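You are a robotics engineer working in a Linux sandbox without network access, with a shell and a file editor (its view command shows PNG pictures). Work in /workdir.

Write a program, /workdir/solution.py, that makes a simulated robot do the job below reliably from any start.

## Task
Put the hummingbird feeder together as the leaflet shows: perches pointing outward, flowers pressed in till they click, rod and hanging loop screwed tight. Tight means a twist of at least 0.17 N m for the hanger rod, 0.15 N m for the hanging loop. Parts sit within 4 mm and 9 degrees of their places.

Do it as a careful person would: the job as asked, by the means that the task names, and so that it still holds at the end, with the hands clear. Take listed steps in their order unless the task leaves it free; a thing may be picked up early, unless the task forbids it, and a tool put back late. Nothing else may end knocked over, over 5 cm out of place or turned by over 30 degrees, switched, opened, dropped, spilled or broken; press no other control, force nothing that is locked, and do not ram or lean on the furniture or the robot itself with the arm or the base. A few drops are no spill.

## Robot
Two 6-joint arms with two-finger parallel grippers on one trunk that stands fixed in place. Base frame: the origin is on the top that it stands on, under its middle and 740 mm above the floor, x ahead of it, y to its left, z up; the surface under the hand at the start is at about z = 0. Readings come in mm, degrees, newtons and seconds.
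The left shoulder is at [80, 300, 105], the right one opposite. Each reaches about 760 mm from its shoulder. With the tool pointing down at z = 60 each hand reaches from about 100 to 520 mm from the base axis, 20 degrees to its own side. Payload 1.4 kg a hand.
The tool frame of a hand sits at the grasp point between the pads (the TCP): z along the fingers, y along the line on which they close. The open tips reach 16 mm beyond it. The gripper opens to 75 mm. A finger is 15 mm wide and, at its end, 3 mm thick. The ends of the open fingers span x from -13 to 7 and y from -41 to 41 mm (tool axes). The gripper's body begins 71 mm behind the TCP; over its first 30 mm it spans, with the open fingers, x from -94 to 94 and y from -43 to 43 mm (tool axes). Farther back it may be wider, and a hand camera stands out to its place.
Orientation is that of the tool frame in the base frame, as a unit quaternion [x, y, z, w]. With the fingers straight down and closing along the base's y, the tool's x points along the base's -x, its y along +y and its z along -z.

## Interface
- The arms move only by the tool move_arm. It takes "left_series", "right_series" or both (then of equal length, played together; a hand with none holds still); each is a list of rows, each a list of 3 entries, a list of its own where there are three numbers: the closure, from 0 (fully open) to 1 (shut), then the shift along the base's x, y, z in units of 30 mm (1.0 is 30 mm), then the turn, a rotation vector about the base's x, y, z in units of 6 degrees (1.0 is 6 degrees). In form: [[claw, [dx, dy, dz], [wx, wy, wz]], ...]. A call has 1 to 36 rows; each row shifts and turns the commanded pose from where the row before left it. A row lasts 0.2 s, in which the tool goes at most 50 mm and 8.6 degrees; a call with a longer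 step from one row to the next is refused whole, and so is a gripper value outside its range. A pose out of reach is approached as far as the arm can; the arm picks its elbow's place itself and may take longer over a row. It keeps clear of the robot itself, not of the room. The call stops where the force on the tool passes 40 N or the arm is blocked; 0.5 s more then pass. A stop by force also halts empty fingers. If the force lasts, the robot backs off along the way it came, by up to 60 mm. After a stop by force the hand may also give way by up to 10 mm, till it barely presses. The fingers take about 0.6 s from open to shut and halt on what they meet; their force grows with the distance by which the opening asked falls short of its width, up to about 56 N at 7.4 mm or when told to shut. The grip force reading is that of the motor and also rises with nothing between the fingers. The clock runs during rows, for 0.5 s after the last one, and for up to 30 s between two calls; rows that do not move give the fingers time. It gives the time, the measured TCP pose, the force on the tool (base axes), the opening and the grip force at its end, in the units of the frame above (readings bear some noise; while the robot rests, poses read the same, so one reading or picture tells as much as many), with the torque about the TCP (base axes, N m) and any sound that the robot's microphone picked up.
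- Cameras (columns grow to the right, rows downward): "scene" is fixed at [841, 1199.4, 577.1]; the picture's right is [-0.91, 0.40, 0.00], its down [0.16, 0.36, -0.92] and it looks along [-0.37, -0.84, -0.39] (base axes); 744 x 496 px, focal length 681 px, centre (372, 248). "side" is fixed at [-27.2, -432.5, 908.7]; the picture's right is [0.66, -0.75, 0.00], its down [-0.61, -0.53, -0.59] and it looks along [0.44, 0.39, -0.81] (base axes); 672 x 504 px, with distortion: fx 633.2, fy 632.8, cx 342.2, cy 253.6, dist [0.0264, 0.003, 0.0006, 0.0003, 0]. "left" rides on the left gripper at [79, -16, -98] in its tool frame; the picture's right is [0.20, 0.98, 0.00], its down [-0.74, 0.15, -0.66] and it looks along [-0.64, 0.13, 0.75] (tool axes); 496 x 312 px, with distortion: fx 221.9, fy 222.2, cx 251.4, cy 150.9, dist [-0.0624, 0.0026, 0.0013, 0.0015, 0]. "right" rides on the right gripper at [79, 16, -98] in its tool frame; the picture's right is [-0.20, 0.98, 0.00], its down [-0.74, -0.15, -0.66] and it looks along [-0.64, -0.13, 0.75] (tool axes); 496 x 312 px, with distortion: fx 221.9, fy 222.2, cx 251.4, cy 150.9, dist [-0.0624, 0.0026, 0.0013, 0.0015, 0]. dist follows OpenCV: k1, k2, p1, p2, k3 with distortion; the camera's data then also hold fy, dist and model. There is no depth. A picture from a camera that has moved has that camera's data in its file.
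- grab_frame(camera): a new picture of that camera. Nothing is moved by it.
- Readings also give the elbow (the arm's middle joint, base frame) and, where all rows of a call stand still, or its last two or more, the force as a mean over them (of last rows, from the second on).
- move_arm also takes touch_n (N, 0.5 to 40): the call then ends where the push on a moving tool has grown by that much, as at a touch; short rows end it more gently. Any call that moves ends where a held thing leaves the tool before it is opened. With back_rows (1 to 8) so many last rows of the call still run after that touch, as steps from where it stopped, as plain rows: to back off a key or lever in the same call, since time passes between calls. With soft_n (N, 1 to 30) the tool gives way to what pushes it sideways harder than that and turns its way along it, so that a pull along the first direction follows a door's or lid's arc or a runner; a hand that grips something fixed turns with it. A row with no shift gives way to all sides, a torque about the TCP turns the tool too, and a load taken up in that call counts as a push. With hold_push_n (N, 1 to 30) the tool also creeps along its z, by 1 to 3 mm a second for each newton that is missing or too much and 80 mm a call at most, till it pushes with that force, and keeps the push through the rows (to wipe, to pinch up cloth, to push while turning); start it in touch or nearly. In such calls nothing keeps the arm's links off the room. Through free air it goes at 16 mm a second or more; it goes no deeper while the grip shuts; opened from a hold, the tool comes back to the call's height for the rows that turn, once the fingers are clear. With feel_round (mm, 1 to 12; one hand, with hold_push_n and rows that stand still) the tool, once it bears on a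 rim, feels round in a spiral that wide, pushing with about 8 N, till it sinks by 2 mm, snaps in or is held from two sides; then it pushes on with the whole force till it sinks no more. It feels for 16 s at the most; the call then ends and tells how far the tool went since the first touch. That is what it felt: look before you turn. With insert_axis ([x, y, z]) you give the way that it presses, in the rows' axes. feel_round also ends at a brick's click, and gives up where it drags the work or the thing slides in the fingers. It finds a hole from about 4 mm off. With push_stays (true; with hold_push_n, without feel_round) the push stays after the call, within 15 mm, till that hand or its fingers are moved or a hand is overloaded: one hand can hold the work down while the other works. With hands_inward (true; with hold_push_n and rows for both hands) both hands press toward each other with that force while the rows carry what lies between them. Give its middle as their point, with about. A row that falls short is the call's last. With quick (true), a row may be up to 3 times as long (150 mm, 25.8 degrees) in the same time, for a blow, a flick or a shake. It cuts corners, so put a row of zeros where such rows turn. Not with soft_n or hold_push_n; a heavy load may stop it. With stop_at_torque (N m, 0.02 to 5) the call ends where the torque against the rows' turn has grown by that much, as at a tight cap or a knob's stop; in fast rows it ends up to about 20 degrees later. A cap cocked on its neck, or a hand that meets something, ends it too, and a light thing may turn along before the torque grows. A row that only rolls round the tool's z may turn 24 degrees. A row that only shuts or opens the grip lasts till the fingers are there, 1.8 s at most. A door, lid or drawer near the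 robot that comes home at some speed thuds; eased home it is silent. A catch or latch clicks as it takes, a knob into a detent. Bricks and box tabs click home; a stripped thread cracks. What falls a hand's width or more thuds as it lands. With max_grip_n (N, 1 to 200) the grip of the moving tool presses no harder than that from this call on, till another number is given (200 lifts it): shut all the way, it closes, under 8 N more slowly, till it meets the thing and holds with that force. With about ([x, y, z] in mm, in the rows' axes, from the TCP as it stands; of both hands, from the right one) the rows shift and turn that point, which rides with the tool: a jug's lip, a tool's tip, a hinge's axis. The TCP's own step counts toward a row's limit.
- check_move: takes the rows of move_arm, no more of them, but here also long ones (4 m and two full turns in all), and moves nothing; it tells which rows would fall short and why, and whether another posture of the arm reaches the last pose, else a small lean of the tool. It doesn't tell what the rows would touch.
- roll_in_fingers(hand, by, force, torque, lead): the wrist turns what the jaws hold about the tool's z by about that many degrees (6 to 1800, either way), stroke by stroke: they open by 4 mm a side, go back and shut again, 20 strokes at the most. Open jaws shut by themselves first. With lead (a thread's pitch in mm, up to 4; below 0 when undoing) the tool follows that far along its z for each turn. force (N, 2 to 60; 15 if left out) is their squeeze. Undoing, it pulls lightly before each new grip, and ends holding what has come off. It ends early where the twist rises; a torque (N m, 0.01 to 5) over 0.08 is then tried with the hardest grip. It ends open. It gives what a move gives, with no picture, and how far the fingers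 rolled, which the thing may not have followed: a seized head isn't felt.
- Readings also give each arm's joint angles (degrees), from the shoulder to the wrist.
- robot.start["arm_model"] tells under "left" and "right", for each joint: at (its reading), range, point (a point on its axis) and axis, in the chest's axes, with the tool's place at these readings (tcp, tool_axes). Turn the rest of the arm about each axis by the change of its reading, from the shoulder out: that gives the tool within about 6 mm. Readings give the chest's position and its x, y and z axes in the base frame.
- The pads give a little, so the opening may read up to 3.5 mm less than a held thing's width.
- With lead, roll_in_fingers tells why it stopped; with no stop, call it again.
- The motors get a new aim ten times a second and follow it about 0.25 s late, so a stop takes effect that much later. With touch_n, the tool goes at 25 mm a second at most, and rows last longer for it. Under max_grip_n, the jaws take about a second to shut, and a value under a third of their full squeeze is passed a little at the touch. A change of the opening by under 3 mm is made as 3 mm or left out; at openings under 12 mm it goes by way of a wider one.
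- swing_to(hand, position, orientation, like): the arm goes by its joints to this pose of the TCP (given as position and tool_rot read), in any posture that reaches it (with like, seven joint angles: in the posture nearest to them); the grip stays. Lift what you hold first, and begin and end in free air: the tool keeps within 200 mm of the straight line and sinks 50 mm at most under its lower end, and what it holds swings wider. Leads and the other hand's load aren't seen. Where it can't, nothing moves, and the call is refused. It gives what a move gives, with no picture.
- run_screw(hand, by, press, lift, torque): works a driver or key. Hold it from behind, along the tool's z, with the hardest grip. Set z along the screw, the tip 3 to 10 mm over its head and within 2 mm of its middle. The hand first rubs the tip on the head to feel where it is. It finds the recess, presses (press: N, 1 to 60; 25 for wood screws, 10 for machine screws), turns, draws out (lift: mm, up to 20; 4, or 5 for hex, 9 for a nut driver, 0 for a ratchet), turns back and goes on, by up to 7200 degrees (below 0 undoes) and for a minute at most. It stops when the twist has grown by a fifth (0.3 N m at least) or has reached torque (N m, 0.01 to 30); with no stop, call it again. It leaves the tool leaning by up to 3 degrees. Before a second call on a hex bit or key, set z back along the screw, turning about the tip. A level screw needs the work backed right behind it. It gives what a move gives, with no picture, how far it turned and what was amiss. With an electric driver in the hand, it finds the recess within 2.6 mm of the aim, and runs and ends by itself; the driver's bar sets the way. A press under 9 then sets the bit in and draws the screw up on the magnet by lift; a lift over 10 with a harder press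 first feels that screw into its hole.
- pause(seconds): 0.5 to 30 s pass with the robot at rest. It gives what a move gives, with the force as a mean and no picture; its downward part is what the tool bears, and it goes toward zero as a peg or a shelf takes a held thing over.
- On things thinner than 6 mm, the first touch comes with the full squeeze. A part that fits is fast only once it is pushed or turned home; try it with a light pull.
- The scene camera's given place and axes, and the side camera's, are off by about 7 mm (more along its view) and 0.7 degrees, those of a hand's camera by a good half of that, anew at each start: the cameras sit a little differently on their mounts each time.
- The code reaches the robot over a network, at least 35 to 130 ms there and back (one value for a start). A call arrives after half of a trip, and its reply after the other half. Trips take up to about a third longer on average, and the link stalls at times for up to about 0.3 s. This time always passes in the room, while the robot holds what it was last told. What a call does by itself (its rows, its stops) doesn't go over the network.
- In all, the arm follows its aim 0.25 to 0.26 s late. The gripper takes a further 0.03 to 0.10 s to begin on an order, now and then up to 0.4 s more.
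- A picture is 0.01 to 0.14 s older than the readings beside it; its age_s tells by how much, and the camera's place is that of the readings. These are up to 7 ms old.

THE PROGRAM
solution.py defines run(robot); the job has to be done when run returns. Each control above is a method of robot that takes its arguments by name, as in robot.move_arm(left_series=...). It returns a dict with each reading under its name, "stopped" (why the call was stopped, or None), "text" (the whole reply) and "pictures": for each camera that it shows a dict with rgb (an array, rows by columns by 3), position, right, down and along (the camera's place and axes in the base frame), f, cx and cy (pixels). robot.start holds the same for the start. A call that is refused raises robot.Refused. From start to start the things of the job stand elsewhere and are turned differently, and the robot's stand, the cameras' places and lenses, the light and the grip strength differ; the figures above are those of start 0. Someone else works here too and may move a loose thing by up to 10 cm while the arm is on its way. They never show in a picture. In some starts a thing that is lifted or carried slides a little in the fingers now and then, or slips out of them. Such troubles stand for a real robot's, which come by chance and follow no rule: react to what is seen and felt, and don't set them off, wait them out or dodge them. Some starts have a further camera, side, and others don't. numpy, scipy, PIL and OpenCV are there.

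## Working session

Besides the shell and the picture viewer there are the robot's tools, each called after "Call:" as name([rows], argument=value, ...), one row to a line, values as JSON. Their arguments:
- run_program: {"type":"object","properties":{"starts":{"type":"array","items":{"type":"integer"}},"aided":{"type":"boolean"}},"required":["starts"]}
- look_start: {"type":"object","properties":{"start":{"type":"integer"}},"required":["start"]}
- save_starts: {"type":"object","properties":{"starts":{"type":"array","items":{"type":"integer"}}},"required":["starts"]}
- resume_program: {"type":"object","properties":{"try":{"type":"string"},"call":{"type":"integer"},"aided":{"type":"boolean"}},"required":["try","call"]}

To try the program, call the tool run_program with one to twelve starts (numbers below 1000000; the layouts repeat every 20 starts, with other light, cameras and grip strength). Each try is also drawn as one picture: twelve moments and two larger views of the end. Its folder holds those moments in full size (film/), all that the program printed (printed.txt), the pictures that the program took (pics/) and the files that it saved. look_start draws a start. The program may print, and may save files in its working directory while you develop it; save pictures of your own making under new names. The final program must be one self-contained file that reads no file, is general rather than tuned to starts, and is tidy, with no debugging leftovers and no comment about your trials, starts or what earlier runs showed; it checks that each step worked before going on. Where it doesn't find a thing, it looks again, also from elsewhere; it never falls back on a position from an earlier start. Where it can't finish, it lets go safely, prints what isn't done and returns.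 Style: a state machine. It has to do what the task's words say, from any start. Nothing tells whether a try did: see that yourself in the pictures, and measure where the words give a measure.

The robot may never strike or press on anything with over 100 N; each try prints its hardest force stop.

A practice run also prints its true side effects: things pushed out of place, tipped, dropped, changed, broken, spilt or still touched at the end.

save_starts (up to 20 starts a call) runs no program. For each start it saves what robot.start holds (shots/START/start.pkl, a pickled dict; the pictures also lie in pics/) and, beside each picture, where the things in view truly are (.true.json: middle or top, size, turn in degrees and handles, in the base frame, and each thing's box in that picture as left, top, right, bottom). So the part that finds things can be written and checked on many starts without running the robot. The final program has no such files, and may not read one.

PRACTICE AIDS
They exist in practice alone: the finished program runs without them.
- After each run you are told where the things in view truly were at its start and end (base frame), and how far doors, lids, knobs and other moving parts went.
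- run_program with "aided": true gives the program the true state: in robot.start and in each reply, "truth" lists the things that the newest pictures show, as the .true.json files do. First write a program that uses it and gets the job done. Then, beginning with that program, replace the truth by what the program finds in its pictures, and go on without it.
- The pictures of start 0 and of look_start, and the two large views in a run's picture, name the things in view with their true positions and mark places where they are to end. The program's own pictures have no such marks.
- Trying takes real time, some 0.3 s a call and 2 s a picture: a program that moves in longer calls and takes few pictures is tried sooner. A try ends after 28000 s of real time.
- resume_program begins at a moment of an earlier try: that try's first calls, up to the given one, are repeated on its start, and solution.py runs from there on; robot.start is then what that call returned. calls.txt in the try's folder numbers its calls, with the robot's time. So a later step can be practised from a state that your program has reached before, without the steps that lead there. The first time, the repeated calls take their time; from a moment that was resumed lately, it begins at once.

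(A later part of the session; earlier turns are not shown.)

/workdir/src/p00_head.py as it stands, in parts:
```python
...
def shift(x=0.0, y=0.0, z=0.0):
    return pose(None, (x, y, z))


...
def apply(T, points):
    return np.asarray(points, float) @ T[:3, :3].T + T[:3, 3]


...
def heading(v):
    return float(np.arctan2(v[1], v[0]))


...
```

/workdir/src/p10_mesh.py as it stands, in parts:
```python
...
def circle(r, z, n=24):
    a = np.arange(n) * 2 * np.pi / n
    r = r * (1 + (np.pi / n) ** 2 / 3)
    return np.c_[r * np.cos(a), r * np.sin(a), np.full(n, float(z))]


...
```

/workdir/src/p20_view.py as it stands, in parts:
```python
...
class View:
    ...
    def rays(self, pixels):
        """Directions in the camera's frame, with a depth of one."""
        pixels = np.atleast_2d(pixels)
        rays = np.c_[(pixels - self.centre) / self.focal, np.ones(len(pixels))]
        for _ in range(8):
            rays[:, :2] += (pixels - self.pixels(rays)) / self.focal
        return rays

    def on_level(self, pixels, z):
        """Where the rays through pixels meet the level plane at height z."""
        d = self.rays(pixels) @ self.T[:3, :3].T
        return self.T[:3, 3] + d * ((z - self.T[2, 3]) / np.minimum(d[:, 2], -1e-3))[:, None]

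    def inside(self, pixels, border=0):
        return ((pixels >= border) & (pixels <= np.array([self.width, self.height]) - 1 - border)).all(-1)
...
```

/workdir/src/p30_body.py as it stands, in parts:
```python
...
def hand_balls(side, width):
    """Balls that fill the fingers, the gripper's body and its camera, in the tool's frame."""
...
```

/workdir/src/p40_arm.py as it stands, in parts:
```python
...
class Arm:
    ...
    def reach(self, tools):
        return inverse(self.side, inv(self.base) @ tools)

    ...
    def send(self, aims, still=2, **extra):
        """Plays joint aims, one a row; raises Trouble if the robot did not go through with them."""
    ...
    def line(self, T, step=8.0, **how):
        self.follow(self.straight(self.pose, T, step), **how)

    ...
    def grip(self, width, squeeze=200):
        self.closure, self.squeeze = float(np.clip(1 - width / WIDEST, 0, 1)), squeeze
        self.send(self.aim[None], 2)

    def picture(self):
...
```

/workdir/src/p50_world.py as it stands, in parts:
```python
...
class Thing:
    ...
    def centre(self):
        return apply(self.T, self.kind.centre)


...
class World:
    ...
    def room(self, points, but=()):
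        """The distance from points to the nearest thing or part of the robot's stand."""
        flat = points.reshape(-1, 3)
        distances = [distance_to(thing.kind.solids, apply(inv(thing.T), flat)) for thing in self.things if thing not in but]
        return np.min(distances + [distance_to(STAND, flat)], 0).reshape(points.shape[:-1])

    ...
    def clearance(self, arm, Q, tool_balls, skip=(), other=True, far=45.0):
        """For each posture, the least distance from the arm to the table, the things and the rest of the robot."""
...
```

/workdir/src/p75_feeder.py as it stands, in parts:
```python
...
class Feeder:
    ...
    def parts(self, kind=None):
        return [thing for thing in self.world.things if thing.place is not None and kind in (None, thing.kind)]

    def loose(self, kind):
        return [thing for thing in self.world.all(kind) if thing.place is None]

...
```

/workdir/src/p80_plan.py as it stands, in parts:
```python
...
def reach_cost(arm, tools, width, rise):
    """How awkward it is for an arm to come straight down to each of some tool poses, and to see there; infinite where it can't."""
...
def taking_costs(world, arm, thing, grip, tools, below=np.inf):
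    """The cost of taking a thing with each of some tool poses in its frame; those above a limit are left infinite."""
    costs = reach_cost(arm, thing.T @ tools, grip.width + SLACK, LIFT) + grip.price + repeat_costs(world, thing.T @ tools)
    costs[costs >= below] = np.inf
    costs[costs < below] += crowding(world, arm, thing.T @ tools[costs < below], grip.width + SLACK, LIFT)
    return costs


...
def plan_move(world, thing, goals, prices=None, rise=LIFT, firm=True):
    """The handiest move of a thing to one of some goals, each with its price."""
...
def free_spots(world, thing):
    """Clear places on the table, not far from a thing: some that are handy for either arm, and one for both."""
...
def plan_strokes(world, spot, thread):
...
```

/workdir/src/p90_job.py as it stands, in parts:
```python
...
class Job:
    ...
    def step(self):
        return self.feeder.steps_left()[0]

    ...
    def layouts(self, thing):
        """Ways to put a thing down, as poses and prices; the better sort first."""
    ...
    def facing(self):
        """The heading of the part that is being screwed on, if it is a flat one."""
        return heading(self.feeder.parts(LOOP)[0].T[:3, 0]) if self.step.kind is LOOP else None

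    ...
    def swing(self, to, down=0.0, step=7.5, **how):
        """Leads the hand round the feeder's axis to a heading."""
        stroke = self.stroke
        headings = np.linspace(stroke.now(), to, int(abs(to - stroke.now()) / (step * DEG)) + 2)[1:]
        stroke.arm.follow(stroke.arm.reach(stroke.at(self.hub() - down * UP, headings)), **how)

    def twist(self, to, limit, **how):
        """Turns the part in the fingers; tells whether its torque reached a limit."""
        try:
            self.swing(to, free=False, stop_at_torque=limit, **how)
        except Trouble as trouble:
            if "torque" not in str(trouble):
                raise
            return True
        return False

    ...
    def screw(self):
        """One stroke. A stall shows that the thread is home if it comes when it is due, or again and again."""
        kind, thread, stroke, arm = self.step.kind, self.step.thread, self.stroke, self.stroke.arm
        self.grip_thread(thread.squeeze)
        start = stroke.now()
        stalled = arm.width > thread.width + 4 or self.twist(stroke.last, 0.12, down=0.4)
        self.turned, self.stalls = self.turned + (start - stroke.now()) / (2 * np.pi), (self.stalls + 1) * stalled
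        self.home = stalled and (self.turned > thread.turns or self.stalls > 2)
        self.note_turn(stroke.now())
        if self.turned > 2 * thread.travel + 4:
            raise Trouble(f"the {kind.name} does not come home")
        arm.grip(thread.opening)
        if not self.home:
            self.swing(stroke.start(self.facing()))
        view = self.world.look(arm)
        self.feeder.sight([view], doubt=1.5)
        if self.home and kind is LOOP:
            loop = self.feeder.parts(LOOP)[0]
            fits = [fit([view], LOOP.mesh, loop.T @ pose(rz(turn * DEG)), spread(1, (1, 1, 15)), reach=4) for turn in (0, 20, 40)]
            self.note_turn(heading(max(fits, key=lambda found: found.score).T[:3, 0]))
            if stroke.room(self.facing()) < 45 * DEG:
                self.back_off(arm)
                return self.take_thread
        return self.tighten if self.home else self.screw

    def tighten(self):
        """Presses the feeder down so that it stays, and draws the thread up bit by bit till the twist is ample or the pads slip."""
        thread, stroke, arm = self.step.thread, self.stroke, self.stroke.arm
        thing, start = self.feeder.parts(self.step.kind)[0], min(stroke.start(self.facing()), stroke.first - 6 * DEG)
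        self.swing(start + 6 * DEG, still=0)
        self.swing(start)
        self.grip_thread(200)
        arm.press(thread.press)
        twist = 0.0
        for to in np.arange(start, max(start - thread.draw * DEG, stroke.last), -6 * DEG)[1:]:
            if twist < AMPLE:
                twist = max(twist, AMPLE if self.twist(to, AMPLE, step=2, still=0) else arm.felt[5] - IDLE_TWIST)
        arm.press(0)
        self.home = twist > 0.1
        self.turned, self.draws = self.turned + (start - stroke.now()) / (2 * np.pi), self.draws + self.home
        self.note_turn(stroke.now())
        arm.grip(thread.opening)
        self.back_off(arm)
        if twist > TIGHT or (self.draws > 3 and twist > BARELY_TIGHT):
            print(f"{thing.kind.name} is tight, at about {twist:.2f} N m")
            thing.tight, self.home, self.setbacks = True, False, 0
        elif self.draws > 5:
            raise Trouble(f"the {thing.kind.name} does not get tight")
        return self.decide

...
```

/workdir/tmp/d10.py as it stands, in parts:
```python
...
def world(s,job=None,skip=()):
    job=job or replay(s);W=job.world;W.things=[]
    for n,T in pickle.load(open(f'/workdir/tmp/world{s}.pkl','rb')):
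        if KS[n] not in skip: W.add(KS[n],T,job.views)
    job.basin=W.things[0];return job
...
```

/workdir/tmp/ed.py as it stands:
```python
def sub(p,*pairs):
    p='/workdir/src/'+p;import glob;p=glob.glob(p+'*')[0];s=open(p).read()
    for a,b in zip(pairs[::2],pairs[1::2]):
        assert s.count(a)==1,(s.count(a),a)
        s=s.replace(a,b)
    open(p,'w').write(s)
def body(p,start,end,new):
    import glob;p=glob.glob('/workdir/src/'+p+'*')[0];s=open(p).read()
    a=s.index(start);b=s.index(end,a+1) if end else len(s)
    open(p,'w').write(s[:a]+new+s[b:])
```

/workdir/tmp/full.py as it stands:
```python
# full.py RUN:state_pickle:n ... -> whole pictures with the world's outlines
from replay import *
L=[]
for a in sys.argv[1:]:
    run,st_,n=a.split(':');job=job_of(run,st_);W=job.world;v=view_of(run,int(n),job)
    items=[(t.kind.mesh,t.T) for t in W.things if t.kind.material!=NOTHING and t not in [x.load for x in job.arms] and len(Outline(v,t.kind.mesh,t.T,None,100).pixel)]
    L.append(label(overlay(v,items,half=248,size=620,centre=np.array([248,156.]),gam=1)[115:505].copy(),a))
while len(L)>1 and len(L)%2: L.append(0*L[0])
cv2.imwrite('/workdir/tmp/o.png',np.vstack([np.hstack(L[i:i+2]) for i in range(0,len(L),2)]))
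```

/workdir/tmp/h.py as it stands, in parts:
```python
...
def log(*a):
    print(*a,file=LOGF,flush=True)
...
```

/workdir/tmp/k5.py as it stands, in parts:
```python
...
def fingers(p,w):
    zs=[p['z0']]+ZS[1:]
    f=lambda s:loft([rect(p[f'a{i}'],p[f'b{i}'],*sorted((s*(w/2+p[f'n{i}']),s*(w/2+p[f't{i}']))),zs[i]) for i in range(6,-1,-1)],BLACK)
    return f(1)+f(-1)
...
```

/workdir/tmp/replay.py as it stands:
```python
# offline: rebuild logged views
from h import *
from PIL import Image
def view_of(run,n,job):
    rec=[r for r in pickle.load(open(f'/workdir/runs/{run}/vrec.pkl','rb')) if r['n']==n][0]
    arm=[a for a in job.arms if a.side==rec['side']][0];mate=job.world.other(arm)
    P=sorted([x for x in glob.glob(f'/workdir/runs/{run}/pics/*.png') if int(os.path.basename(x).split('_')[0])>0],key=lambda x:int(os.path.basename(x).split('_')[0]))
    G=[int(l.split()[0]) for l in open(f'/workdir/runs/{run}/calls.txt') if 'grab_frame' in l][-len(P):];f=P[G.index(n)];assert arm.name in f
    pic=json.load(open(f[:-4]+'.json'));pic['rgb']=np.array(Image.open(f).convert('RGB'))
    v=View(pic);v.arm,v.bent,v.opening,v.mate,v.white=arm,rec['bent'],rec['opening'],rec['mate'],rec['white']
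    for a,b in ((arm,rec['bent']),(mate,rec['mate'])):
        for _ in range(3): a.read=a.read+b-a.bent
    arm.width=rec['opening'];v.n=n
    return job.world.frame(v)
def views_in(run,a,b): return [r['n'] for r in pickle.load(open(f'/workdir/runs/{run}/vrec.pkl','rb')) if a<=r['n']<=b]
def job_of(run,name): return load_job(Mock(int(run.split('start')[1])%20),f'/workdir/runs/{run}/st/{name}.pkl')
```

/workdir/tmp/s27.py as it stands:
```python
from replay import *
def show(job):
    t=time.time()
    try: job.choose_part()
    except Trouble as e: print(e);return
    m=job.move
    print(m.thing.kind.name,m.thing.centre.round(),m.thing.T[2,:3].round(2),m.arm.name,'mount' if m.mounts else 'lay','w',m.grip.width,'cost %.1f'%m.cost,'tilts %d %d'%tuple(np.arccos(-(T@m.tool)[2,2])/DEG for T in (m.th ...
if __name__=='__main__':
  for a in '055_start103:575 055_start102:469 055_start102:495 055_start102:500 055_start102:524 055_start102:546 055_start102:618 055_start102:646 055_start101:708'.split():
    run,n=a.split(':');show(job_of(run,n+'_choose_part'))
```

```bash
cd /workdir/tmp; python full.py 059_start213:784_take_thread:787 059_start213:766_take_thread:771 059_start213:772_screw:777 059_start213:791_find_feeder_again:793; cat > s34.py <<'E'
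from replay import *
for run in sys.argv[1:]:
    n=[l.split()[2] for l in open(f'/workdir/runs/{run}/log.txt') if l.startswith('take_thread')][0]
    job=job_of(run,n+'_take_thread');print(run,job.hub().round(),round(heading(job.feeder.T[:3,0])/DEG))
    for s in sorted(plan_strokes(job.world,job.hub(),job.step.thread),key=lambda s:-s.room(None))[:7]:
        Q=s.arm.reach(s.at(job.hub(),np.linspace(s.first,s.last,9)))
        print('  ',s.arm.name,'lean %d'%(np.arccos(-s.tool[2,2])/DEG+.5),'%d -> %d'%(s.first/DEG,s.last/DEG),'span %d'%(s.room(None)/DEG+.5),'first',(Q[0]/DEG).round(),'last',(Q[-1]/DEG).round())
E
python s34.py 059_start211 058_start125 058_start43 058_start47 059_start213
```

```text
059_start211 [290. -22.  66.] 2
   right lean 17 -20 -> -75 span 55 first [37. 37. 74. 80. 15. 56.] last [ 35.  14. 107.  54.  17. 111.]
   right lean 17 170 -> 120 span 50 first [  63.   14.  105.   56.  -15. -108.] last [ 61.  36.  75.  79. -13. -58.]
   left lean 17 70 -> 24 span 45 first [ -40.   19.   99.   56.  -16. -111.] last [-40.  39.  69.  79. -15. -64.]
   left lean 17 -130 -> -175 span 45 first [-65.  39.  69.  80.  15.  64.] last [-65.  19.  99.  56.  16. 111.]
   right lean 22 170 -> 125 span 45 first [  65.   14.  108.   53.  -20. -106.] last [ 63.  36.  76.  79. -18. -60.]
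   right lean 30 175 -> 130 span 45 first [  68.   11.  116.   44.  -27. -110.] last [ 66.  38.  77.  80. -25. -60.]
   right lean 30 -35 -> -80 span 45 first [31. 37. 81. 78. 28. 63.] last [ 31.  10. 118.  42.  29. 114.]
058_start125 [328.  10.  67.] -12
   right lean 17 -25 -> -75 span 50 first [38. 41. 65. 82. 16. 62.] last [ 38.  19.  99.  56.  16. 114.]
   left lean 17 75 -> 25 span 50 first [ -35.   18.  100.   57.  -16. -111.] last [-36.  40.  67.  82. -15. -60.]
   left lean 17 -119 -> -169 span 50 first [-60.  40.  66.  83.  14.  59.] last [-61.  18. 100.  57.  15. 110.]
   right lean 17 175 -> 125 span 50 first [  62.   19.   99.   56.  -15. -114.] last [ 62.  41.  65.  82. -14. -62.]
   left lean 22 75 -> 30 span 45 first [ -33.   17.  103.   53.  -21. -110.] last [-34.  40.  69.  82. -20. -62.]
   left lean 22 -125 -> -170 span 45 first [-62.  40.  68.  82.  19.  62.] last [-63.  17. 103.  54.  20. 108.]
   left lean 30 80 -> 35 span 45 first [ -31.   14.  112.   44.  -28. -114.] last [-31.  41.  71.  82. -28. -63.]
058_start43 [334. -42.  67.] -53
   right lean 22 -40 -> -85 span 45 first [27. 37. 75. 77. 21. 66.] last [ 27.  15. 108.  50.  21. 114.]
   right lean 17 165 -> 119 span 45 first [  55.   17.  103.   55.  -15. -111.] last [ 54.  36.  74.  77. -15. -65.]
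   right lean 17 -35 -> -80 span 45 first [29. 37. 73. 78. 16. 63.] last [ 29.  17. 102.  56.  17. 110.]
   right lean 22 165 -> 119 span 45 first [  57.   16.  106.   52.  -20. -109.] last [ 56.  39.  72.  80. -19. -62.]
   right lean 30 -45 -> -85 span 40 first [24. 38. 78. 77. 28. 66.] last [ 24.  14. 113.  43.  29. 112.]
   right lean 40 170 -> 130 span 40 first [  63.   13.  119.   34.  -37. -111.] last [ 62.  42.  76.  80. -36. -62.]
   left lean 22 -140 -> -175 span 35 first [-64.  46.  59.  82.  20.  75.] last [-64.  26.  91.  55.  19. 112.]
058_start47 [250.  19.  67.] 43
   left lean 17 70 -> -5 span 75 first [ -41.    5.  116.   54.  -17. -112.] last [-46.  34.  77.  83. -12. -39.]
   left lean 17 -110 -> -180 span 70 first [-67.  33.  78.  82.  10.  42.] last [-71.   6. 114.  55.  15. 109.]
   left lean 22 70 -> 4 span 65 first [ -39.    4.  119.   51.  -21. -110.] last [-43.  35.  79.  83. -17. -45.]
   left lean 22 -119 -> -185 span 65 first [-70.  33.  80.  82.  15.  48.] last [-73.   3. 120.  50.  19. 113.]
   right lean 17 -10 -> -65 span 55 first [46. 37. 72. 81. 14. 55.] last [ 44.  14. 106.  56.  16. 110.]
   left lean 30 -130 -> -185 span 55 first [-74.  34.  83.  82.  23.  52.] last [-77.   2. 124.  44.  27. 110.]
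   right lean 17 180 -> 125 span 55 first [  72.   14.  105.   56.  -15. -109.] last [ 70.  37.  71.  82. -13. -54.]
059_start213 [188. -68.  67.] 5
   right lean 17 35 -> -70 span 105 first [53. 26. 91. 80.  6. 17.] last [ 40.  -9. 130.  53.  17. 111.]
   right lean 17 -175 -> -275 span 100 first [  77.   -8.  129.   54.  -15. -108.] last [ 65.  25.  91.  80.  -5. -19.]
   right lean 22 10 -> -70 span 80 first [46. 25. 94. 80. 13. 33.] last [ 37.  -9. 133.  51.  22. 108.]
   right lean 30 -5 -> -74 span 70 first [40. 26. 97. 80. 21. 40.] last [ 33. -12. 139.  44.  29. 111.]
   right lean 40 -20 -> -75 span 55 first [ 33.  27. 102.  78.  32.  46.] last [ 27. -11. 144.  38.  39. 106.]
   left lean 17 50 -> 5 span 45 first [ -57.   19.   99.   58.  -17. -108.] last [-58.  39.  69.  81. -16. -62.]
   left lean 22 55 -> 10 span 45 first [ -55.   16.  105.   52.  -22. -112.] last [-56.  39.  70.  80. -21. -64.]
```

View /workdir/tmp/o.png

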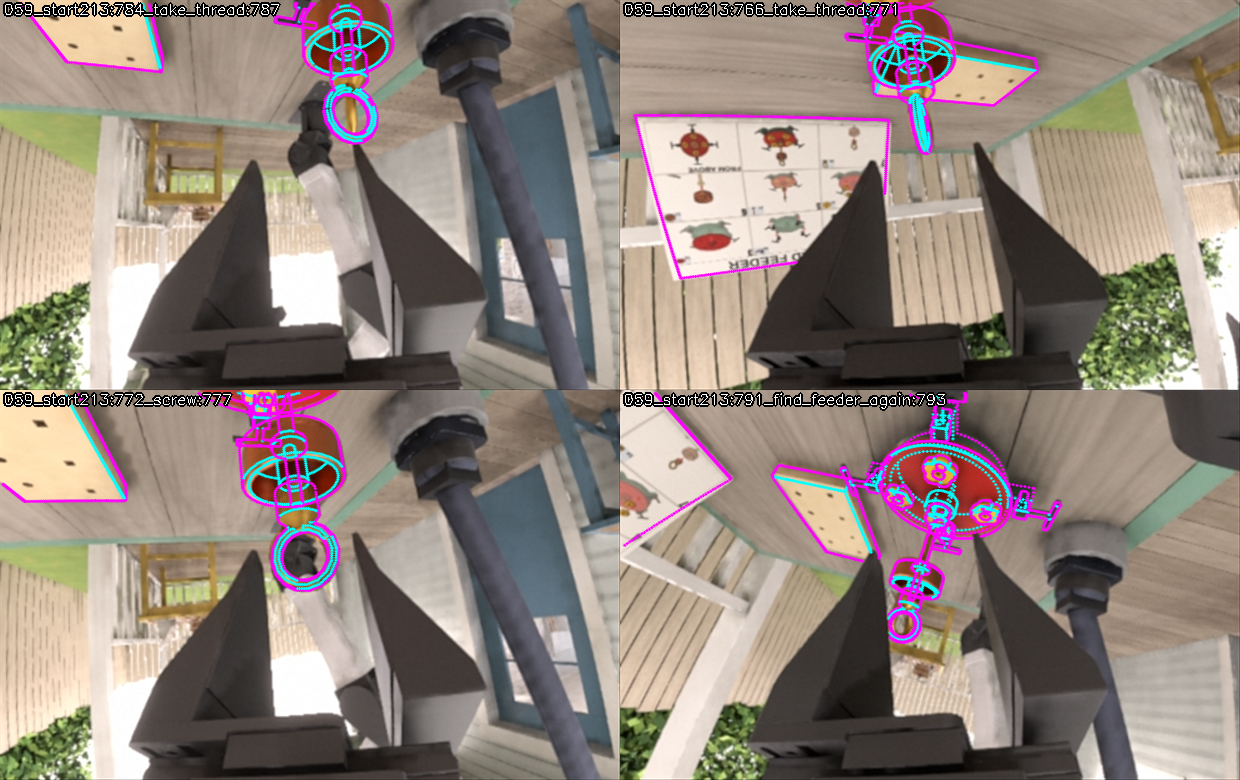

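```bash
cd /workdir; awk '/^take_thread call/{f=1} f' runs/059_start211/log.txt | grep "STOP\|SHORT\|take_thread\|TROUBLE\|swing\|truth\|tighten\|grip 0\|fit asm" | sed 's/the torque grew by the amount asked; the commanded pose is now the me//; s/stopped in //' | cut -c1-170 | sed -n 22,125p
```

```text
tighten call 566 t 1323
   swing to -20 at -19 F [-4.  -2.9 -0.7] Mz -0.02 z 75.9 off [2.1 1.8] r lean 17
   swing to -26 at -23 F [3.  2.  0.4] Mz 0.06 z 76.9 off [ 2.  -0.2] r lean 17
   grip 0 -> 23.0 g 57.4
   swing to -32 at -30 F [ 1.9  2.2 11.1] Mz 0.06 z 77.3 off [2.7 0.9] r lean 17
   swing to -38 at -36 F [ 3.8  2.4 10.9] Mz 0.06 z 77.4 off [2.6 0.8] r lean 17
   swing to -44 at -42 F [ 1.2  2.1 10.6] Mz 0.08 z 77.7 off [3.  0.4] r lean 17
   swing to -50 at -48 F [1.5 0.8 9.9] Mz 0.05 z 77.7 off [2.6 0.3] r lean 17
   swing to -56 at -54 F [ 1.5  1.8 10.4] Mz 0.04 z 77.8 off [2.7 0.4] r lean 17
  truth [291.0, -22.0, 113.0] 164.0 0 mine [289.2 -23.9 113.3] rod-basin 72 loop-rod 163 basin 92
take_thread call 579 t 1346
  SHORT ([323.7, -29.6, 126.0], [36.0, 33.9, 0.0, 62.9, 87.1, 78.9, 47.8])
  TROUBLE the right arm was stopped: right hand out of reach, approached as far as the arm can
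take_thread call 585 t 1362
    fit asm v[588] s 0.80 seen 1914 d [-0.7  0.8  0.4 -0.3 -0.5 -0. ]
   grip 0 -> 23.0 g 33.5
   swing to -75 at -74 F [3.  1.6 0.3] Mz 0.04 z 77.6 off [1.5 1.2] r lean 17
   swing to -25 at -25 F [-2.5 -1.8 -0.8] Mz -0.02 z 76.5 off [1.9 1.9] r lean 17
    fit asm v[594] s 0.72 seen 2144 d [ 0.4  0.3 -0.1 -0.1  0.1 -0.2]
  truth [291.0, -22.0, 113.0] 114.0 0 mine [288.8 -22.6 113.5] rod-basin 22 loop-rod 213 basin 92
   grip 0 -> 23.0 g 33.6
   swing to -75 at -75 F [3.  1.3 0.1] Mz 0.08 z 75.5 off [1.1 0.5] r lean 17
   swing to -25 at -25 F [-2.9 -2.3 -0.6] Mz -0.01 z 76.5 off [0.6 0.8] r lean 17
    fit asm v[599] s 0.75 seen 2166 d [-0.2 -0.   0.  -0.1  0.  -0.1]
  truth [291.0, -22.0, 113.0] 65.0 0 mine [288.6 -22.6 113.4] rod-basin 333 loop-rod 262 basin 92
   grip 0 -> 23.0 g 38.2
   swing to -75 at -75 F [3.  1.3 0.4] Mz 0.06 z 76.0 off [1.4 0.3] r lean 17
   swing to -25 at -25 F [-2.9 -2.2 -0.4] Mz -0.03 z 76.9 off [0.9 1.6] r lean 17
    fit asm v[604] s 0.77 seen 2094 d [ 0.4 -0.3 -0.   0.1  0.1 -0.1]
  truth [291.0, -22.0, 113.0] 15.0 0 mine [289.  -23.  113.2] rod-basin 283 loop-rod 312 basin 92
   grip 0 -> 23.0 g 38.2
   swing to -75 at -74 F [ 2.9  1.  -0. ] Mz 0.08 z 76.2 off [1. 1.] r lean 17
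   swing to -25 at -25 F [-2.9 -2.4 -0.8] Mz 0.00 z 76.3 off [0.3 2.2] r lean 17
    fit asm v[609] s 0.73 seen 2122 d [-0.2  0.1  0.1  0.1  0.1  0. ]
  truth [291.0, -22.0, 112.0] -35.0 0 mine [288.9 -22.9 113.2] rod-basin 233 loop-rod 2 basin 92
   grip 0 -> 23.0 g 34.6
   swing to -75 at -75 F [ 2.   1.1 -0.1] Mz 0.06 z 75.6 off [1.3 1.1] r lean 17
   swing to -25 at -25 F [-3.1 -2.  -0.8] Mz 0.00 z 75.8 off [1.5 1.5] r lean 17
    fit asm v[614] s 0.80 seen 2155 d [-0.1 -0.1 -0.2 -0.1 -0.2  0.1]
  truth [291.0, -22.0, 112.0] -83.0 0 mine [288.7 -22.9 112.8] rod-basin 185 loop-rod 50 basin 92
   grip 0 -> 22.7 g 38.1
  STOP row 4 (right hand):  ([-2.9, -0.7, -1.1], [-0.29, 0.08, -0.05], [35.0, 28.1, 0.0, 85.3, 74.5, 72.5, 68.5])
   swing to -25 at -23 F [-3.1 -2.1 -0.8] Mz -0.04 z 76.6 off [ 0.6 -0.9] r lean 17
    fit asm v[619] s 0.74 seen 2006 d [-0.1 -0.   0.5 -0.  -0.   0. ]
  truth [291.0, -22.0, 112.0] -95.0 0 mine [288.6 -22.9 113.3] rod-basin 173 loop-rod 62 basin 92
   grip 0 -> 23.0 g 38.5
  STOP row 4 (right hand):  ([-3.3, 0.7, -2.1], [-0.3, 0.11, -0.06], [34.8, 27.6, 0.0, 86.0, 74.0, 72.2, 69.3])
   swing to -25 at -23 F [-3.  -2.  -0.8] Mz -0.03 z 77.5 off [ 0.7 -1.3] r lean 17
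    fit asm v[624] s 0.82 seen 2030 d [ 0.2 -0.2 -0.5  0.   0.2 -0.1]
  truth [291.0, -22.0, 112.0] -109.0 0 mine [288.9 -23.2 112.7] rod-basin 160 loop-rod 76 basin 91
   grip 0 -> 23.0 g 33.6
  STOP row 4 (right hand):  ([-2.5, 0.0, -0.8], [-0.2, 0.07, -0.05], [35.3, 29.8, 0.0, 82.4, 76.6, 72.8, 63.3])
    fit asm v[628] s 0.69 seen 1956 d [ 0.4 -0.9 -0.3  0.4  0.5 -0. ]
  truth [291.0, -23.0, 112.0] -117.0 0 mine [289.5 -24.2 107.6] rod-basin 152 loop-rod 84 basin 91
tighten call 628 t 1446
   swing to -25 at -23 F [-3.  -2.7 -0.3] Mz -0.03 z 76.2 off [2.6 0.8] r lean 17
   swing to -31 at -28 F [2.8 1.7 0.7] Mz 0.00 z 78.3 off [ 1.7 -0.8] r lean 17
   grip 0 -> 23.0 g 57.2
   swing to -37 at -35 F [ 2.9  2.  11. ] Mz 0.02 z 78.8 off [2.4 0.9] r lean 17
   swing to -43 at -40 F [ 1.3  2.2 11.2] Mz 0.08 z 78.8 off [2.5 0.4] r lean 17
   swing to -49 at -47 F [ 2.2  3.5 11.9] Mz 0.04 z 78.9 off [2.6 0.4] r lean 17
   swing to -55 at -52 F [ 2.9  1.2 12.4] Mz 0.02 z 78.8 off [2.2 0.2] r lean 17
   swing to -61 at -58 F [ 2.4  1.6 11.6] Mz 0.04 z 78.7 off [1.8 0.4] r lean 17
  truth [291.0, -23.0, 112.0] -146.0 0 mine [289.6 -24.2 112.4] rod-basin 123 loop-rod 113 basin 91
take_thread call 641 t 1469
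    fit asm v[644] s 0.84 seen 1921 d [-1.   0.6  0.2 -0.3 -0.8 -0.1]
   grip 0 -> 23.0 g 33.0
   swing to -75 at -74 F [ 3.7  1.3 -1.2] Mz 0.03 z 75.2 off [ 2.7 -2.8] r lean 17
   swing to -25 at -24 F [-2.5 -1.9 -0.6] Mz -0.06 z 77.1 off [-1.1 -1.2] r lean 17
    fit asm v[650] s 0.69 seen 2354 d [ 1.4 -4.  -0.1 -0.2 -0.1 -4.2]
  truth [292.0, -27.0, 112.0] 164.0 0 mine [289.6 -27.4 112.3] rod-basin 78 loop-rod 163 basin 86
   grip 0 -> 23.0 g 38.7
  STOP row 3 (right hand):  ([-1.7, 0.5, -0.8], [-0.35, 0.18, -0.05], [35.2, 29.4, 0.0, 83.0, 76.7, 72.8, 62.5])
   swing to -25 at -23 F [-3.  -2.3 -0.9] Mz -0.02 z 76.5 off [ 0.6 -1.4] r lean 17
    fit asm v[655] s 0.76 seen 2099 d [ 0.6 -0.4 -0.   0.1  0.2 -1.2]
  truth [293.0, -27.0, 112.0] 158.0 0 mine [290.4 -27.8 112.3] rod-basin 72 loop-rod 169 basin 86
   grip 0 -> 23.0 g 33.4
  STOP row 4 (right hand):  ([-3.3, -0.2, -2.6], [-0.3, 0.14, -0.08], [34.7, 29.5, 0.0, 83.0, 76.4, 73.1, 63.0])
   swing to -25 at -23 F [-3.  -2.1 -0.6] Mz -0.04 z 76.8 off [0.1 0.1] r lean 17
    fit asm v[660] s 0.74 seen 2134 d [ 0.3 -0.1  0.2 -0.2  0.2 -0.3]
  truth [293.0, -27.0, 112.0] 150.0 0 mine [290.7 -27.8 112.5] rod-basin 64 loop-rod 177 basin 86
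   grip 0 -> 23.0 g 37.8
  STOP row 4 (right hand):  ([-2.3, -1.0, -1.1], [-0.07, 0.1, -0.03], [34.6, 30.1, 0.0, 82.3, 77.2, 72.7, 63.0])
    fit asm v[664] s 0.74 seen 2080 d [ 1.2 -1.4 -0.3  0.3  0.2 -0.6]
  truth [293.0, -28.0, 112.0] 142.0 0 mine [292.  -29.4 107.6] rod-basin 57 loop-rod 185 basin 85
tighten call 664 t 1506
   swing to -25 at -23 F [-3.  -1.9 -1.1] Mz -0.04 z 76.0 off [-0.   0.2] r lean 17
   swing to -31 at -29 F [2.9 2.2 0.8] Mz 0.03 z 80.0 off [1.4 0.1] r lean 17
   grip 0 -> 22.7 g 57.1
   swing to -37 at -35 F [ 2.1  1.7 11.3] Mz 0.04 z 80.5 off [1.9 1.2] r lean 17
   swing to -43 at -41 F [ 2.2  1.5 11. ] Mz 0.08 z 80.5 off [2. 1.] r lean 17
   swing to -49 at -47 F [ 1.7  0.  11.8] Mz 0.05 z 80.5 off [2.1 0.9] r lean 17
   swing to -55 at -52 F [ 2.2  1.4 11.3] Mz 0.06 z 80.4 off [2.  0.8] r lean 17
   swing to -61 at -58 F [ 1.7  0.1 10.4] Mz 0.03 z 80.5 off [1.6 1. ] r lean 17
  truth [293.0, -28.0, 112.0] 112.0 0 mine [292.  -29.4 112.1] rod-basin 27 loop-rod 215 basin 85
take_thread call 677 t 1528
    fit asm v[680] s 0.78 seen 2097 d [-0.8  0.5  0.1 -0.2 -0.3  0. ]
   grip 0 -> 23.0 g 33.8
   swing to -75 at -72 F [2.6 1.6 0.1] Mz 0.02 z 79.4 off [1.5 0.7] r lean 17
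   swing to -25 at -23 F [-3.1 -1.8 -0.5] Mz -0.05 z 76.5 off [-0.5 -0.6] r lean 17
    fit asm v[686] s 0.84 seen 2082 d [ 0.3  0.3  0.4 -0.1  0.1 -0.1]
  truth [293.0, -28.0, 112.0] 62.0 0 mine [291.3 -28.4 112.5] rod-basin 337 loop-rod 265 basin 85
   grip 0 -> 23.0 g 38.0
  STOP row 4 (right hand):  ([-1.9, -0.6, -1.5], [-0.25, 0.18, -0.03], [34.6, 30.2, 0.0, 82.1, 77.3, 72.9, 61.7])
```

```bash
cd /workdir/tmp; python - <<'E'
from ed import *
sub('p40',"""        self.closure, self.squeeze = float(np.clip(1 - width / WIDEST, 0, 1)), squeeze
        self.send(self.aim[None], 2)
""","""        \"\"\"Opens or shuts the fingers. A thing that swings into line between them may be reported as gone, so the order is then repeated.\"\"\"
        self.closure, self.squeeze = float(np.clip(1 - width / WIDEST, 0, 1)), squeeze
        try:
            self.send(self.aim[None], 2)
        except Trouble as trouble:
            if "left the tool" not in str(trouble):
                raise
            self.send(self.aim[None], 2)
""")
sub('p90',"""        if not self.home:
            self.swing(stroke.start(self.facing()))
""","""        if not stalled:
            self.swing(stroke.start(self.facing()))
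        elif not self.home:
            self.run_up()
""",
"""        thing, start = self.feeder.parts(self.step.kind)[0], min(stroke.start(self.facing()), stroke.first - 6 * DEG)
        self.swing(start + 6 * DEG, still=0)
        self.swing(start)
""","""        thing, start = self.feeder.parts(self.step.kind)[0], self.run_up()
""",
"""    def twist(self, to, limit, **how):""","""    def run_up(self):
        \"\"\"Leads the open hand back and a little forward again, so that the joints' friction won't pass for torque. Gives its heading.\"\"\"
        start = min(self.stroke.start(self.facing()), self.stroke.first - 6 * DEG)
        self.swing(start + 6 * DEG, still=0)
        self.swing(start)
        return start

    def twist(self, to, limit, **how):""")
sub('p20',"""    def on_level(self, pixels, z):
        \"\"\"Where the rays through pixels meet the level plane at height z.\"\"\"
        d = self.rays(pixels) @ self.T[:3, :3].T
        return self.T[:3, 3] + d * ((z - self.T[2, 3]) / np.minimum(d[:, 2], -1e-3))[:, None]

""","")
E
grep -n "on_level\|X_AXIS" *.py ../src/p*.py | cut -c1-100 | head; awk '/^choose_part call 127/,/^grasp call 27/' ../runs/059_start211/log.txt | grep -v "grip\|press\|line err" | cut -c1-160
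```

```text
c1.py:17:        yy,xx=np.mgrid[:v.height:2,:v.width:2];P=v.on_level(np.c_[xx.ravel(),yy.ravel()].as
solution_051.py:14:X_AXIS, Y_AXIS, UP = np.eye(3)
solution_051.py:293:    def on_level(self, pixels, z):
xlib.py:53:        z0=unit(np.cross(y,np.cross(-UP,y))) if abs(y[2])<.9 else X_AXIS
../src/p00_head.py:16:X_AXIS, Y_AXIS, UP = np.eye(3)
choose_part call 127 t 317
  TROUBLE there is no way to take the perch
recover call 127 t 317
stand_back call 131 t 324
search call 134 t 334
take_stock call 134 t 334
  stock [('perch', 3)] leads []
search call 134 t 334
take_stock call 163 t 418
  stock [] leads []
choose_part call 163 t 418
  plan perch [157. 301.   5.] [-0.61  0.01  0.79] left lay w 13.3 cost 10.5 tilts 44 44 to [130.  86.   3.]
approach call 163 t 418
    fit perch v[168] s 0.96 seen 195 d [ 0.4  0.3 -0.2  2.2  0.3 -0.1]
grasp call 168 t 441
    fit perch v[171, 168] s 0.92 seen 480 d [ 0.4  0.7 -2.4  0.6 -0.4  0.2]
   nod to 21.0 at 30.5 F [-1.2 -5.4 15.2] 
    fit perch v[176] s 0.98 seen 197 d [-0.2  0.9  0.2 -1.1 -0.6  1. ]
lay_down call 176 t 454
  TROUBLE no free way for the left arm
recover call 176 t 454
lay_down call 181 t 467
    fit perch v[183] s 0.99 seen 200 d [-0.3 -0.1 -0.9 -0.1  0.2  0.3]
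   nod to 0.0 at 0.6 F [-0.8  1.8  1.7] 
  truth [139.0, -111.0, 6.0] -150.0 37 mine [ 145.6 -108.    13.4] 
stand_back call 187 t 486
search call 190 t 495
take_stock call 197 t 516
  stock [] leads []
choose_part call 197 t 516
  plan perch [ 137. -112.    5.] [-0.59 -0.    0.81] right mount w 13.3 cost 2.7 tilts 28 7 to [203. -26.  10.]
approach call 197 t 516
    fit perch v[200] s 0.98 seen 206 d [ 0.   0.1  0.5 -1.1 -0.8 -2.1]
grasp call 200 t 526
    fit perch v[203, 200] s 0.97 seen 538 d [-0.4 -0.  -0.   1.   1.   1.1]
    fit perch v[207] s 0.97 seen 254 d [ 1.   0.1 -0.   0.7 -1.2 -0.1]
line_up call 207 t 538
    fit asm v[209] s 0.91 seen 488 d [-0.2 -0.5 -0.3  0.  -0.3 -0.5]
    fit perch v[209] s 0.98 seen 253 d [ 0.6 -0.4 -0.9 -0.4 -1.2 -0.2]
   rel [-1.5  1.5 34.6] [0.2 0.4 0.3] miss [-0.9 -4.9]
enter call 209 t 542
   hover miss [-0.4 -0.2] n 214  h 20.9
    fit asm v[215] s 0.79 seen 398 d [-0.2  0.9 -0.   0.4 -0.1  0.2]
    fit perch v[215] s 0.97 seen 254 d [ 0.1 -0.1 -0.1 -0.  -0.  -0. ]
   rel [-0.5  0.1 20.9] [-0.4  0.6 -0.2] miss [-0.2 -1. ]
   hover miss [-0.6 -0.1] n 218  h 20.9
    fit asm v[219] s 0.84 seen 391 d [-0.  -0.1  0.3 -0.1 -0.2 -0. ]
    fit perch v[219] s 0.97 seen 253 d [-0.2  0.1  0.3  0.1  0.5  0. ]
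   rel [ 0.  -1.  21.2] [-0.8 -0.  -0. ] miss [-0.8  0. ]
   nod to 18.7 at 19.5 F [-0.3 -0.6  0.7]  h 10.7
push_home call 220 t 564
check_part call 225 t 575
    fit asm v[226] s 0.90 seen 523 d [-1.3 -1.   0.4  0.   0.1 -0.1]
    fit perch v[226] s 0.97 seen 279 d [ 0.3  0.2 -0.1  1.3 -2.1  0.1]
  truth [190.0, -25.0, 24.0] -178.0 3 mine [187.2 -26.7  24.8] 
choose_part call 226 t 575
  TROUBLE there is no way to take the perch
recover call 226 t 575
stand_back call 230 t 582
search call 233 t 590
take_stock call 239 t 607
  stock [] leads []
choose_part call 239 t 607
  plan perch [526. 325.   5.] [-0.62 -0.    0.79] left lay w 13.3 cost 7.4 tilts 14 14 to [126.  82.   3.]
approach call 239 t 607
    fit perch v[242] s 0.52 seen 220 d [ 0.   0.3 -1.   0.1 -0.2  0.9]
  TROUBLE the perch is not as it was seen
recover call 242 t 620
stand_back call 246 t 625
search call 249 t 633
take_stock call 255 t 645
  stock [] leads []
choose_part call 255 t 645
  plan perch [526. 325.   6.] [-0.62 -0.    0.79] left lay w 13.3 cost 11.4 tilts 14 14 to [126.  82.   3.]
approach call 255 t 645
    fit perch v[258] s 0.82 seen 236 d [ 0.2  0.1 -0.1  0.4  0.8  0.3]
choose_part call 258 t 652
  TROUBLE there is no way to take the perch
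recover call 258 t 652
stand_back call 262 t 659
search call 265 t 666
take_stock call 271 t 680
  stock [] leads []
choose_part call 271 t 680
  plan perch [527. 325.   5.] [-0.6 -0.   0.8] left lay w 13.3 cost 7.4 tilts 15 14 to [126.  82.   3.]
approach call 271 t 680
    fit perch v[275] s 0.58 seen 220 d [ 0.4  1.2 -1.5 -0.7 -0.5 -0.1]
grasp call 275 t 695
```

```bash
cd /workdir/tmp; cat > s35.py <<'E'
from s27 import *
run='059_start211'
for n in (127,226,258,239):
    job=job_of(run,f'{n}_choose_part');W=job.world;print('==',n,[ (t.kind.name,t.centre.round()) for t in W.things if t.kind.material==NOTHING],[len(a.shunned) for a in job.arms])
    for th in job.feeder.loose(PERCH):
        print(th.centre.round(),'spots',free_spots(W,th).tolist())
        for a in job.arms: print('  take',a.name,[round(taking_costs(W,a,th,g,g.tools).min(),1) for g in FIRM_GRIPS[PERCH]+LOOSE_GRIPS[PERCH]])
        for P,c in job.layouts(th): print('  layouts',len(P),c.min().round(1) if len(c) else None,plan_move(W,th,P,c,firm=False).cost)
E
python s35.py
```

```text
== 127 [] [0, 0]
[158. 298.   6.] spots [[148.0, 76.0], [196.0, 244.0], [144.0, 64.0], [144.0, -108.0], [144.0, 60.0]]
  take left [np.float64(inf), np.float64(inf), np.float64(inf), np.float64(inf), np.float64(inf)]
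  take right [np.float64(inf), np.float64(inf), np.float64(inf), np.float64(inf), np.float64(inf)]
  layouts 1118 3.7 inf
  layouts 240 22.0 inf
[526. 326.   6.] spots [[488.0, 352.0], [148.0, 76.0], [144.0, 64.0], [404.0, -144.0], [144.0, 56.0]]
  take left [np.float64(inf), np.float64(inf), np.float64(inf), np.float64(inf), np.float64(inf)]
  take right [np.float64(inf), np.float64(inf), np.float64(inf), np.float64(inf), np.float64(inf)]
  layouts 1040 4.1 inf
  layouts 240 22.0 inf
== 226 [] [1, 0]
[526. 326.   6.] spots [[488.0, 352.0], [152.0, 84.0], [400.0, -144.0], [144.0, 84.0], [144.0, 72.0]]
  take left [np.float64(inf), np.float64(inf), np.float64(inf), np.float64(inf), np.float64(inf)]
  take right [np.float64(inf), np.float64(inf), np.float64(inf), np.float64(inf), np.float64(inf)]
  layouts 884 4.1 inf
  layouts 240 22.0 inf
== 258 [] [1, 0]
[527. 325.   6.] spots [[488.0, 352.0], [152.0, 84.0], [400.0, -144.0], [144.0, 84.0], [144.0, 72.0]]
  take left [np.float64(inf), np.float64(inf), np.float64(inf), np.float64(inf), np.float64(inf)]
  take right [np.float64(inf), np.float64(inf), np.float64(inf), np.float64(inf), np.float64(inf)]
  layouts 884 4.1 inf
  layouts 360 22.0 inf
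== 239 [] [1, 0]
[526. 325.   5.] spots [[488.0, 352.0], [152.0, 84.0], [400.0, -144.0], [144.0, 84.0], [144.0, 72.0]]
  take left [np.float64(3.0), np.float64(inf), np.float64(inf), np.float64(inf), np.float64(inf)]
  take right [np.float64(inf), np.float64(inf), np.float64(inf), np.float64(inf), np.float64(inf)]
  layouts 884 4.1 7.416326400125603
  layouts 360 22.0 25.246569581575233
```

```bash
cd /workdir/tmp; cat > s36.py <<'E'
from s27 import *
run='059_start211'
for n in (127,226,258,239):
    job=job_of(run,f'{n}_choose_part');W=job.world;a=job.arms[0]
    for th in job.feeder.loose(PERCH):
        g=FIRM_GRIPS[PERCH][0];T=th.T@g.tools;rc=reach_cost(a,T,g.width+SLACK,LIFT)
        print(n,th.centre.round(1),th.T[2,:3].round(3),'spot z',apply(th.T,g.spot)[2].round(1),'reach ok',np.isfinite(rc).sum())
        B=hand_balls(a.side,g.width+SLACK)
        low=np.array([(apply(t,B[:,:3])[:,2]-B[:,3]).min() for t in T]);room=np.minimum(a.room(a.reach(T)),a.room(a.reach(shift(z=LIFT)@T)))
        for k in np.flatnonzero((room>0)&(T[:,2,2]<-.15)): print('    lean %d low %.1f room %.1f'%(np.arccos(-T[k,2,2])/DEG,low[k],room[k]),'clear',[W.clearance(a,a.reach(shift(z=z)@T[k:k+1]),B,(),False,12)[0].round(1) for z in (0,4,12,22,35)])
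E
python s36.py | sed 's/np.float64//g' | head -70
```

```text
127 [157.9 298.    5.9] [-0.6  -0.04  0.8 ] spot z 21.4 reach ok 20
    lean 15 low 14.0 room 8.1 clear [(-24.7), (-24.7), (-24.7), (-24.7), (-24.6)]
    lean 8 low 14.5 room 10.5 clear [(-25.2), (-25.2), (-25.2), (-25.2), (-25.2)]
    lean 2 low 15.2 room 12.0 clear [(-24.3), (-24.3), (-24.3), (-24.3), (-24.3)]
    lean 7 low 15.1 room 12.6 clear [(-24.7), (-24.7), (-24.7), (-24.7), (-24.7)]
    lean 14 low 15.0 room 12.7 clear [(-24.8), (-24.8), (-24.8), (-24.8), (-24.8)]
    lean 22 low 15.0 room 12.6 clear [(-23.3), (-23.3), (-23.3), (-23.3), (-23.3)]
    lean 29 low 15.1 room 12.4 clear [(-20.4), (-20.4), (-20.4), (-20.4), (-20.4)]
    lean 37 low 15.3 room 12.0 clear [(-16.6), (-16.6), (-16.6), (-16.6), (-16.6)]
    lean 44 low 7.4 room 11.5 clear [(-12.5), (-12.5), (-12.5), (-12.5), (-12.5)]
    lean 52 low -4.9 room 10.7 clear [(-9.6), (-9.6), (-9.6), (-8.4), (-8.4)]
    lean 59 low -19.3 room 9.6 clear [(-23.3), (-19.3), (-11.3), (-8.7), (-6.6)]
    lean 29 low 13.2 room 5.4 clear [(-24.8), (-24.8), (-24.8), (-24.8), (-24.8)]
    lean 22 low 13.5 room 9.2 clear [(-24.6), (-24.6), (-24.6), (-24.6), (-24.6)]
    lean 14 low 14.0 room 12.0 clear [(-24.9), (-24.9), (-24.9), (-24.9), (-24.9)]
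    lean 7 low 14.6 room 13.6 clear [(-23.3), (-23.3), (-23.3), (-23.3), (-23.3)]
    lean 2 low 15.2 room 14.2 clear [(-19.9), (-19.9), (-19.9), (-19.9), (-19.9)]
    lean 8 low 15.1 room 14.1 clear [(-15.0), (-15.0), (-15.0), (-15.0), (-15.0)]
    lean 15 low 15.0 room 13.6 clear [(-9.5), (-9.0), (-9.0), (-9.0), (-9.0)]
    lean 23 low 15.1 room 12.9 clear [(-11.3), (-8.2), (-2.5), (-2.5), (-2.5)]
    lean 30 low 15.2 room 11.8 clear [(-9.5), (-6.0), (1.3), (4.3), (4.3)]
    lean 37 low 15.3 room 10.6 clear [(-6.8), (-3.5), (3.5), (6.4), (8.3)]
    lean 45 low 6.0 room 9.1 clear [(-2.2), (0.3), (0.6), (0.8), (3.0)]
    lean 52 low -6.5 room 7.4 clear [(-10.5), (-6.5), (-3.6), (-3.2), (-0.7)]
    lean 60 low -20.9 room 5.5 clear [(-24.9), (-20.9), (-12.9), (-5.4), (-2.9)]
    lean 67 low -34.8 room 3.3 clear [(-43.9), (-39.9), (-31.9), (-21.9), (-8.9)]
    lean 75 low -48.0 room 0.9 clear [(-70.0), (-66.0), (-58.0), (-48.0), (-35.0)]
127 [526.1 326.    5.5] [-0.61  0.02  0.8 ] spot z 21.1 reach ok 10
    lean 67 low -38.1 room 4.3 clear [(-42.1), (-38.1), (-37.6), (-45.8), (-42.8)]
    lean 60 low -19.3 room 8.6 clear [(-43.0), (-46.2), (-44.8), (-39.0), (-31.6)]
    lean 52 low -0.1 room 10.1 clear [(-40.7), (-38.4), (-33.8), (-28.1), (-20.6)]
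    lean 45 low 12.7 room 9.4 clear [(-30.2), (-27.9), (-23.3), (-17.6), (-10.1)]
    lean 37 low 12.8 room 8.3 clear [(-20.3), (-18.0), (-13.4), (-9.8), (-4.8)]
    lean 30 low 13.1 room 6.7 clear [(-11.2), (-8.9), (-4.4), (-1.0), (2.5)]
    lean 22 low 13.5 room 4.8 clear [(-3.1), (-0.8), (3.8), (8.4), (10.9)]
    lean 15 low 13.9 room 2.1 clear [(4.0), (6.0), (5.8), (9.0), (12.0)]
    lean 1 low 15.2 room 1.1 clear [(-17.8), (-15.6), (-11.0), (-5.2), (2.2)]
    lean 7 low 15.1 room 4.8 clear [(-20.4), (-18.1), (-13.5), (-9.0), (-1.5)]
    lean 15 low 15.0 room 7.7 clear [(-23.9), (-21.6), (-17.0), (-12.3), (-4.9)]
    lean 22 low 15.0 room 9.8 clear [(-29.4), (-27.1), (-22.5), (-16.8), (-9.3)]
    lean 30 low 15.1 room 10.9 clear [(-36.2), (-33.9), (-29.3), (-23.6), (-16.1)]
    lean 37 low 15.2 room 11.7 clear [(-43.6), (-41.3), (-36.8), (-31.0), (-23.6)]
    lean 45 low 6.6 room 12.1 clear [(-51.6), (-49.3), (-44.7), (-38.9), (-31.5)]
    lean 52 low -5.7 room 12.1 clear [(-54.7), (-57.5), (-52.9), (-47.2), (-39.8)]
    lean 60 low -20.1 room 10.5 clear [(-59.2), (-56.9), (-52.9), (-55.7), (-48.2)]
    lean 67 low -34.0 room 6.1 clear [(-72.6), (-70.3), (-65.7), (-60.0), (-56.8)]
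226 [526.1 326.    5.5] [-0.61  0.02  0.8 ] spot z 21.1 reach ok 10
    lean 67 low -38.1 room 4.3 clear [(-42.1), (-38.1), (-37.6), (-45.8), (-42.8)]
    lean 60 low -19.3 room 8.6 clear [(-43.0), (-46.2), (-44.8), (-39.0), (-31.6)]
    lean 52 low -0.1 room 10.1 clear [(-40.7), (-38.4), (-33.8), (-28.1), (-20.6)]
    lean 45 low 12.7 room 9.4 clear [(-30.2), (-27.9), (-23.3), (-17.6), (-10.1)]
    lean 37 low 12.8 room 8.3 clear [(-20.3), (-18.0), (-13.4), (-9.8), (-4.8)]
    lean 30 low 13.1 room 6.7 clear [(-11.2), (-8.9), (-4.4), (-1.0), (2.5)]
    lean 22 low 13.5 room 4.8 clear [(-3.1), (-0.8), (3.8), (8.4), (10.9)]
    lean 15 low 13.9 room 2.1 clear [(4.0), (6.0), (5.8), (9.0), (12.0)]
    lean 1 low 15.2 room 1.1 clear [(-17.8), (-15.6), (-11.0), (-5.2), (2.2)]
    lean 7 low 15.1 room 4.8 clear [(-20.4), (-18.1), (-13.5), (-9.0), (-1.5)]
    lean 15 low 15.0 room 7.7 clear [(-23.9), (-21.6), (-17.0), (-12.3), (-4.9)]
    lean 22 low 15.0 room 9.8 clear [(-29.4), (-27.1), (-22.5), (-16.8), (-9.3)]
    lean 30 low 15.1 room 10.9 clear [(-36.2), (-33.9), (-29.3), (-23.6), (-16.1)]
    lean 37 low 15.2 room 11.7 clear [(-43.6), (-41.3), (-36.8), (-31.0), (-23.6)]
    lean 45 low 6.6 room 12.1 clear [(-51.6), (-49.3), (-44.7), (-38.9), (-31.5)]
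    lean 52 low -5.7 room 12.1 clear [(-54.7), (-57.5), (-52.9), (-47.2), (-39.8)]
    lean 60 low -20.1 room 10.5 clear [(-59.2), (-56.9), (-52.9), (-55.7), (-48.2)]
    lean 67 low -34.0 room 6.1 clear [(-72.6), (-70.3), (-65.7), (-60.0), (-56.8)]
258 [526.7 324.8   5.6] [-0.62  0.01  0.79] spot z 21.3 reach ok 11
    lean 66 low -35.9 room 7.4 clear [(-39.9), (-36.8), (-39.0), (-47.2), (-40.8)]
    lean 59 low -17.0 room 11.0 clear [(-44.3), (-47.3), (-42.7), (-36.9), (-29.5)]
    lean 51 low 2.2 room 11.0 clear [(-38.5), (-36.2), (-31.6), (-25.9), (-18.4)]
    lean 44 low 13.0 room 10.2 clear [(-27.9), (-25.6), (-21.0), (-15.7), (-8.2)]
```

```bash
cd /workdir/tmp; cat > s37.py <<'E'
from replay import *
# worlds by layout
Wd={}
for d in sorted(glob.glob('/workdir/runs/05[2-9]_start*'))+sorted(glob.glob('/workdir/runs/04[4-9]_start*'))+sorted(glob.glob('/workdir/runs/050_start*')):
    s=int(d.split('start')[1]);f=glob.glob(d+'/st/*_choose_site.pkl')
    if f and s%20 not in Wd: Wd[s%20]=(d.split('/')[-1],os.path.basename(sorted(f,key=lambda x:int(os.path.basename(x).split('_')[0]))[0])[:-4])
def jobs():
    J={}
    for k,(r,n) in sorted(Wd.items()):
        try: J[k]=job_of(r,n)
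        except Exception as e: print(k,r,e)
    return J
if __name__=='__main__':
    J=jobs();print(len(J))
    im=np.full((700,1400,3),255,np.uint8);col={'perch':(0,0,0),'flower':(0,180,220),'loop':(255,0,0),'moat':(0,0,255),'cover':(255,0,255),'basin':(0,160,0),'rod':(120,120,0)}
    px=lambda p:(int(700-p[1]),int(700-p[0]))
    for k,j in J.items():
        for t in j.world.things:
            if t.kind.name in col and t.kind.material!=NOTHING: cv2.circle(im,px(t.centre),5,col[t.kind.name],-1)
            elif t.kind is LEAFLET: cv2.line(im,px(apply(t.T,(0,-210,0))),px(apply(t.T,(0,210,0))),(160,160,160),1)
    for s in(1,-1):
        for r in (62,100,520,600): cv2.circle(im,px((60,300*s)),r,(200,200,200),1)
    cv2.imwrite('o.png',im)
E
python s37.py
```

```text
18
```

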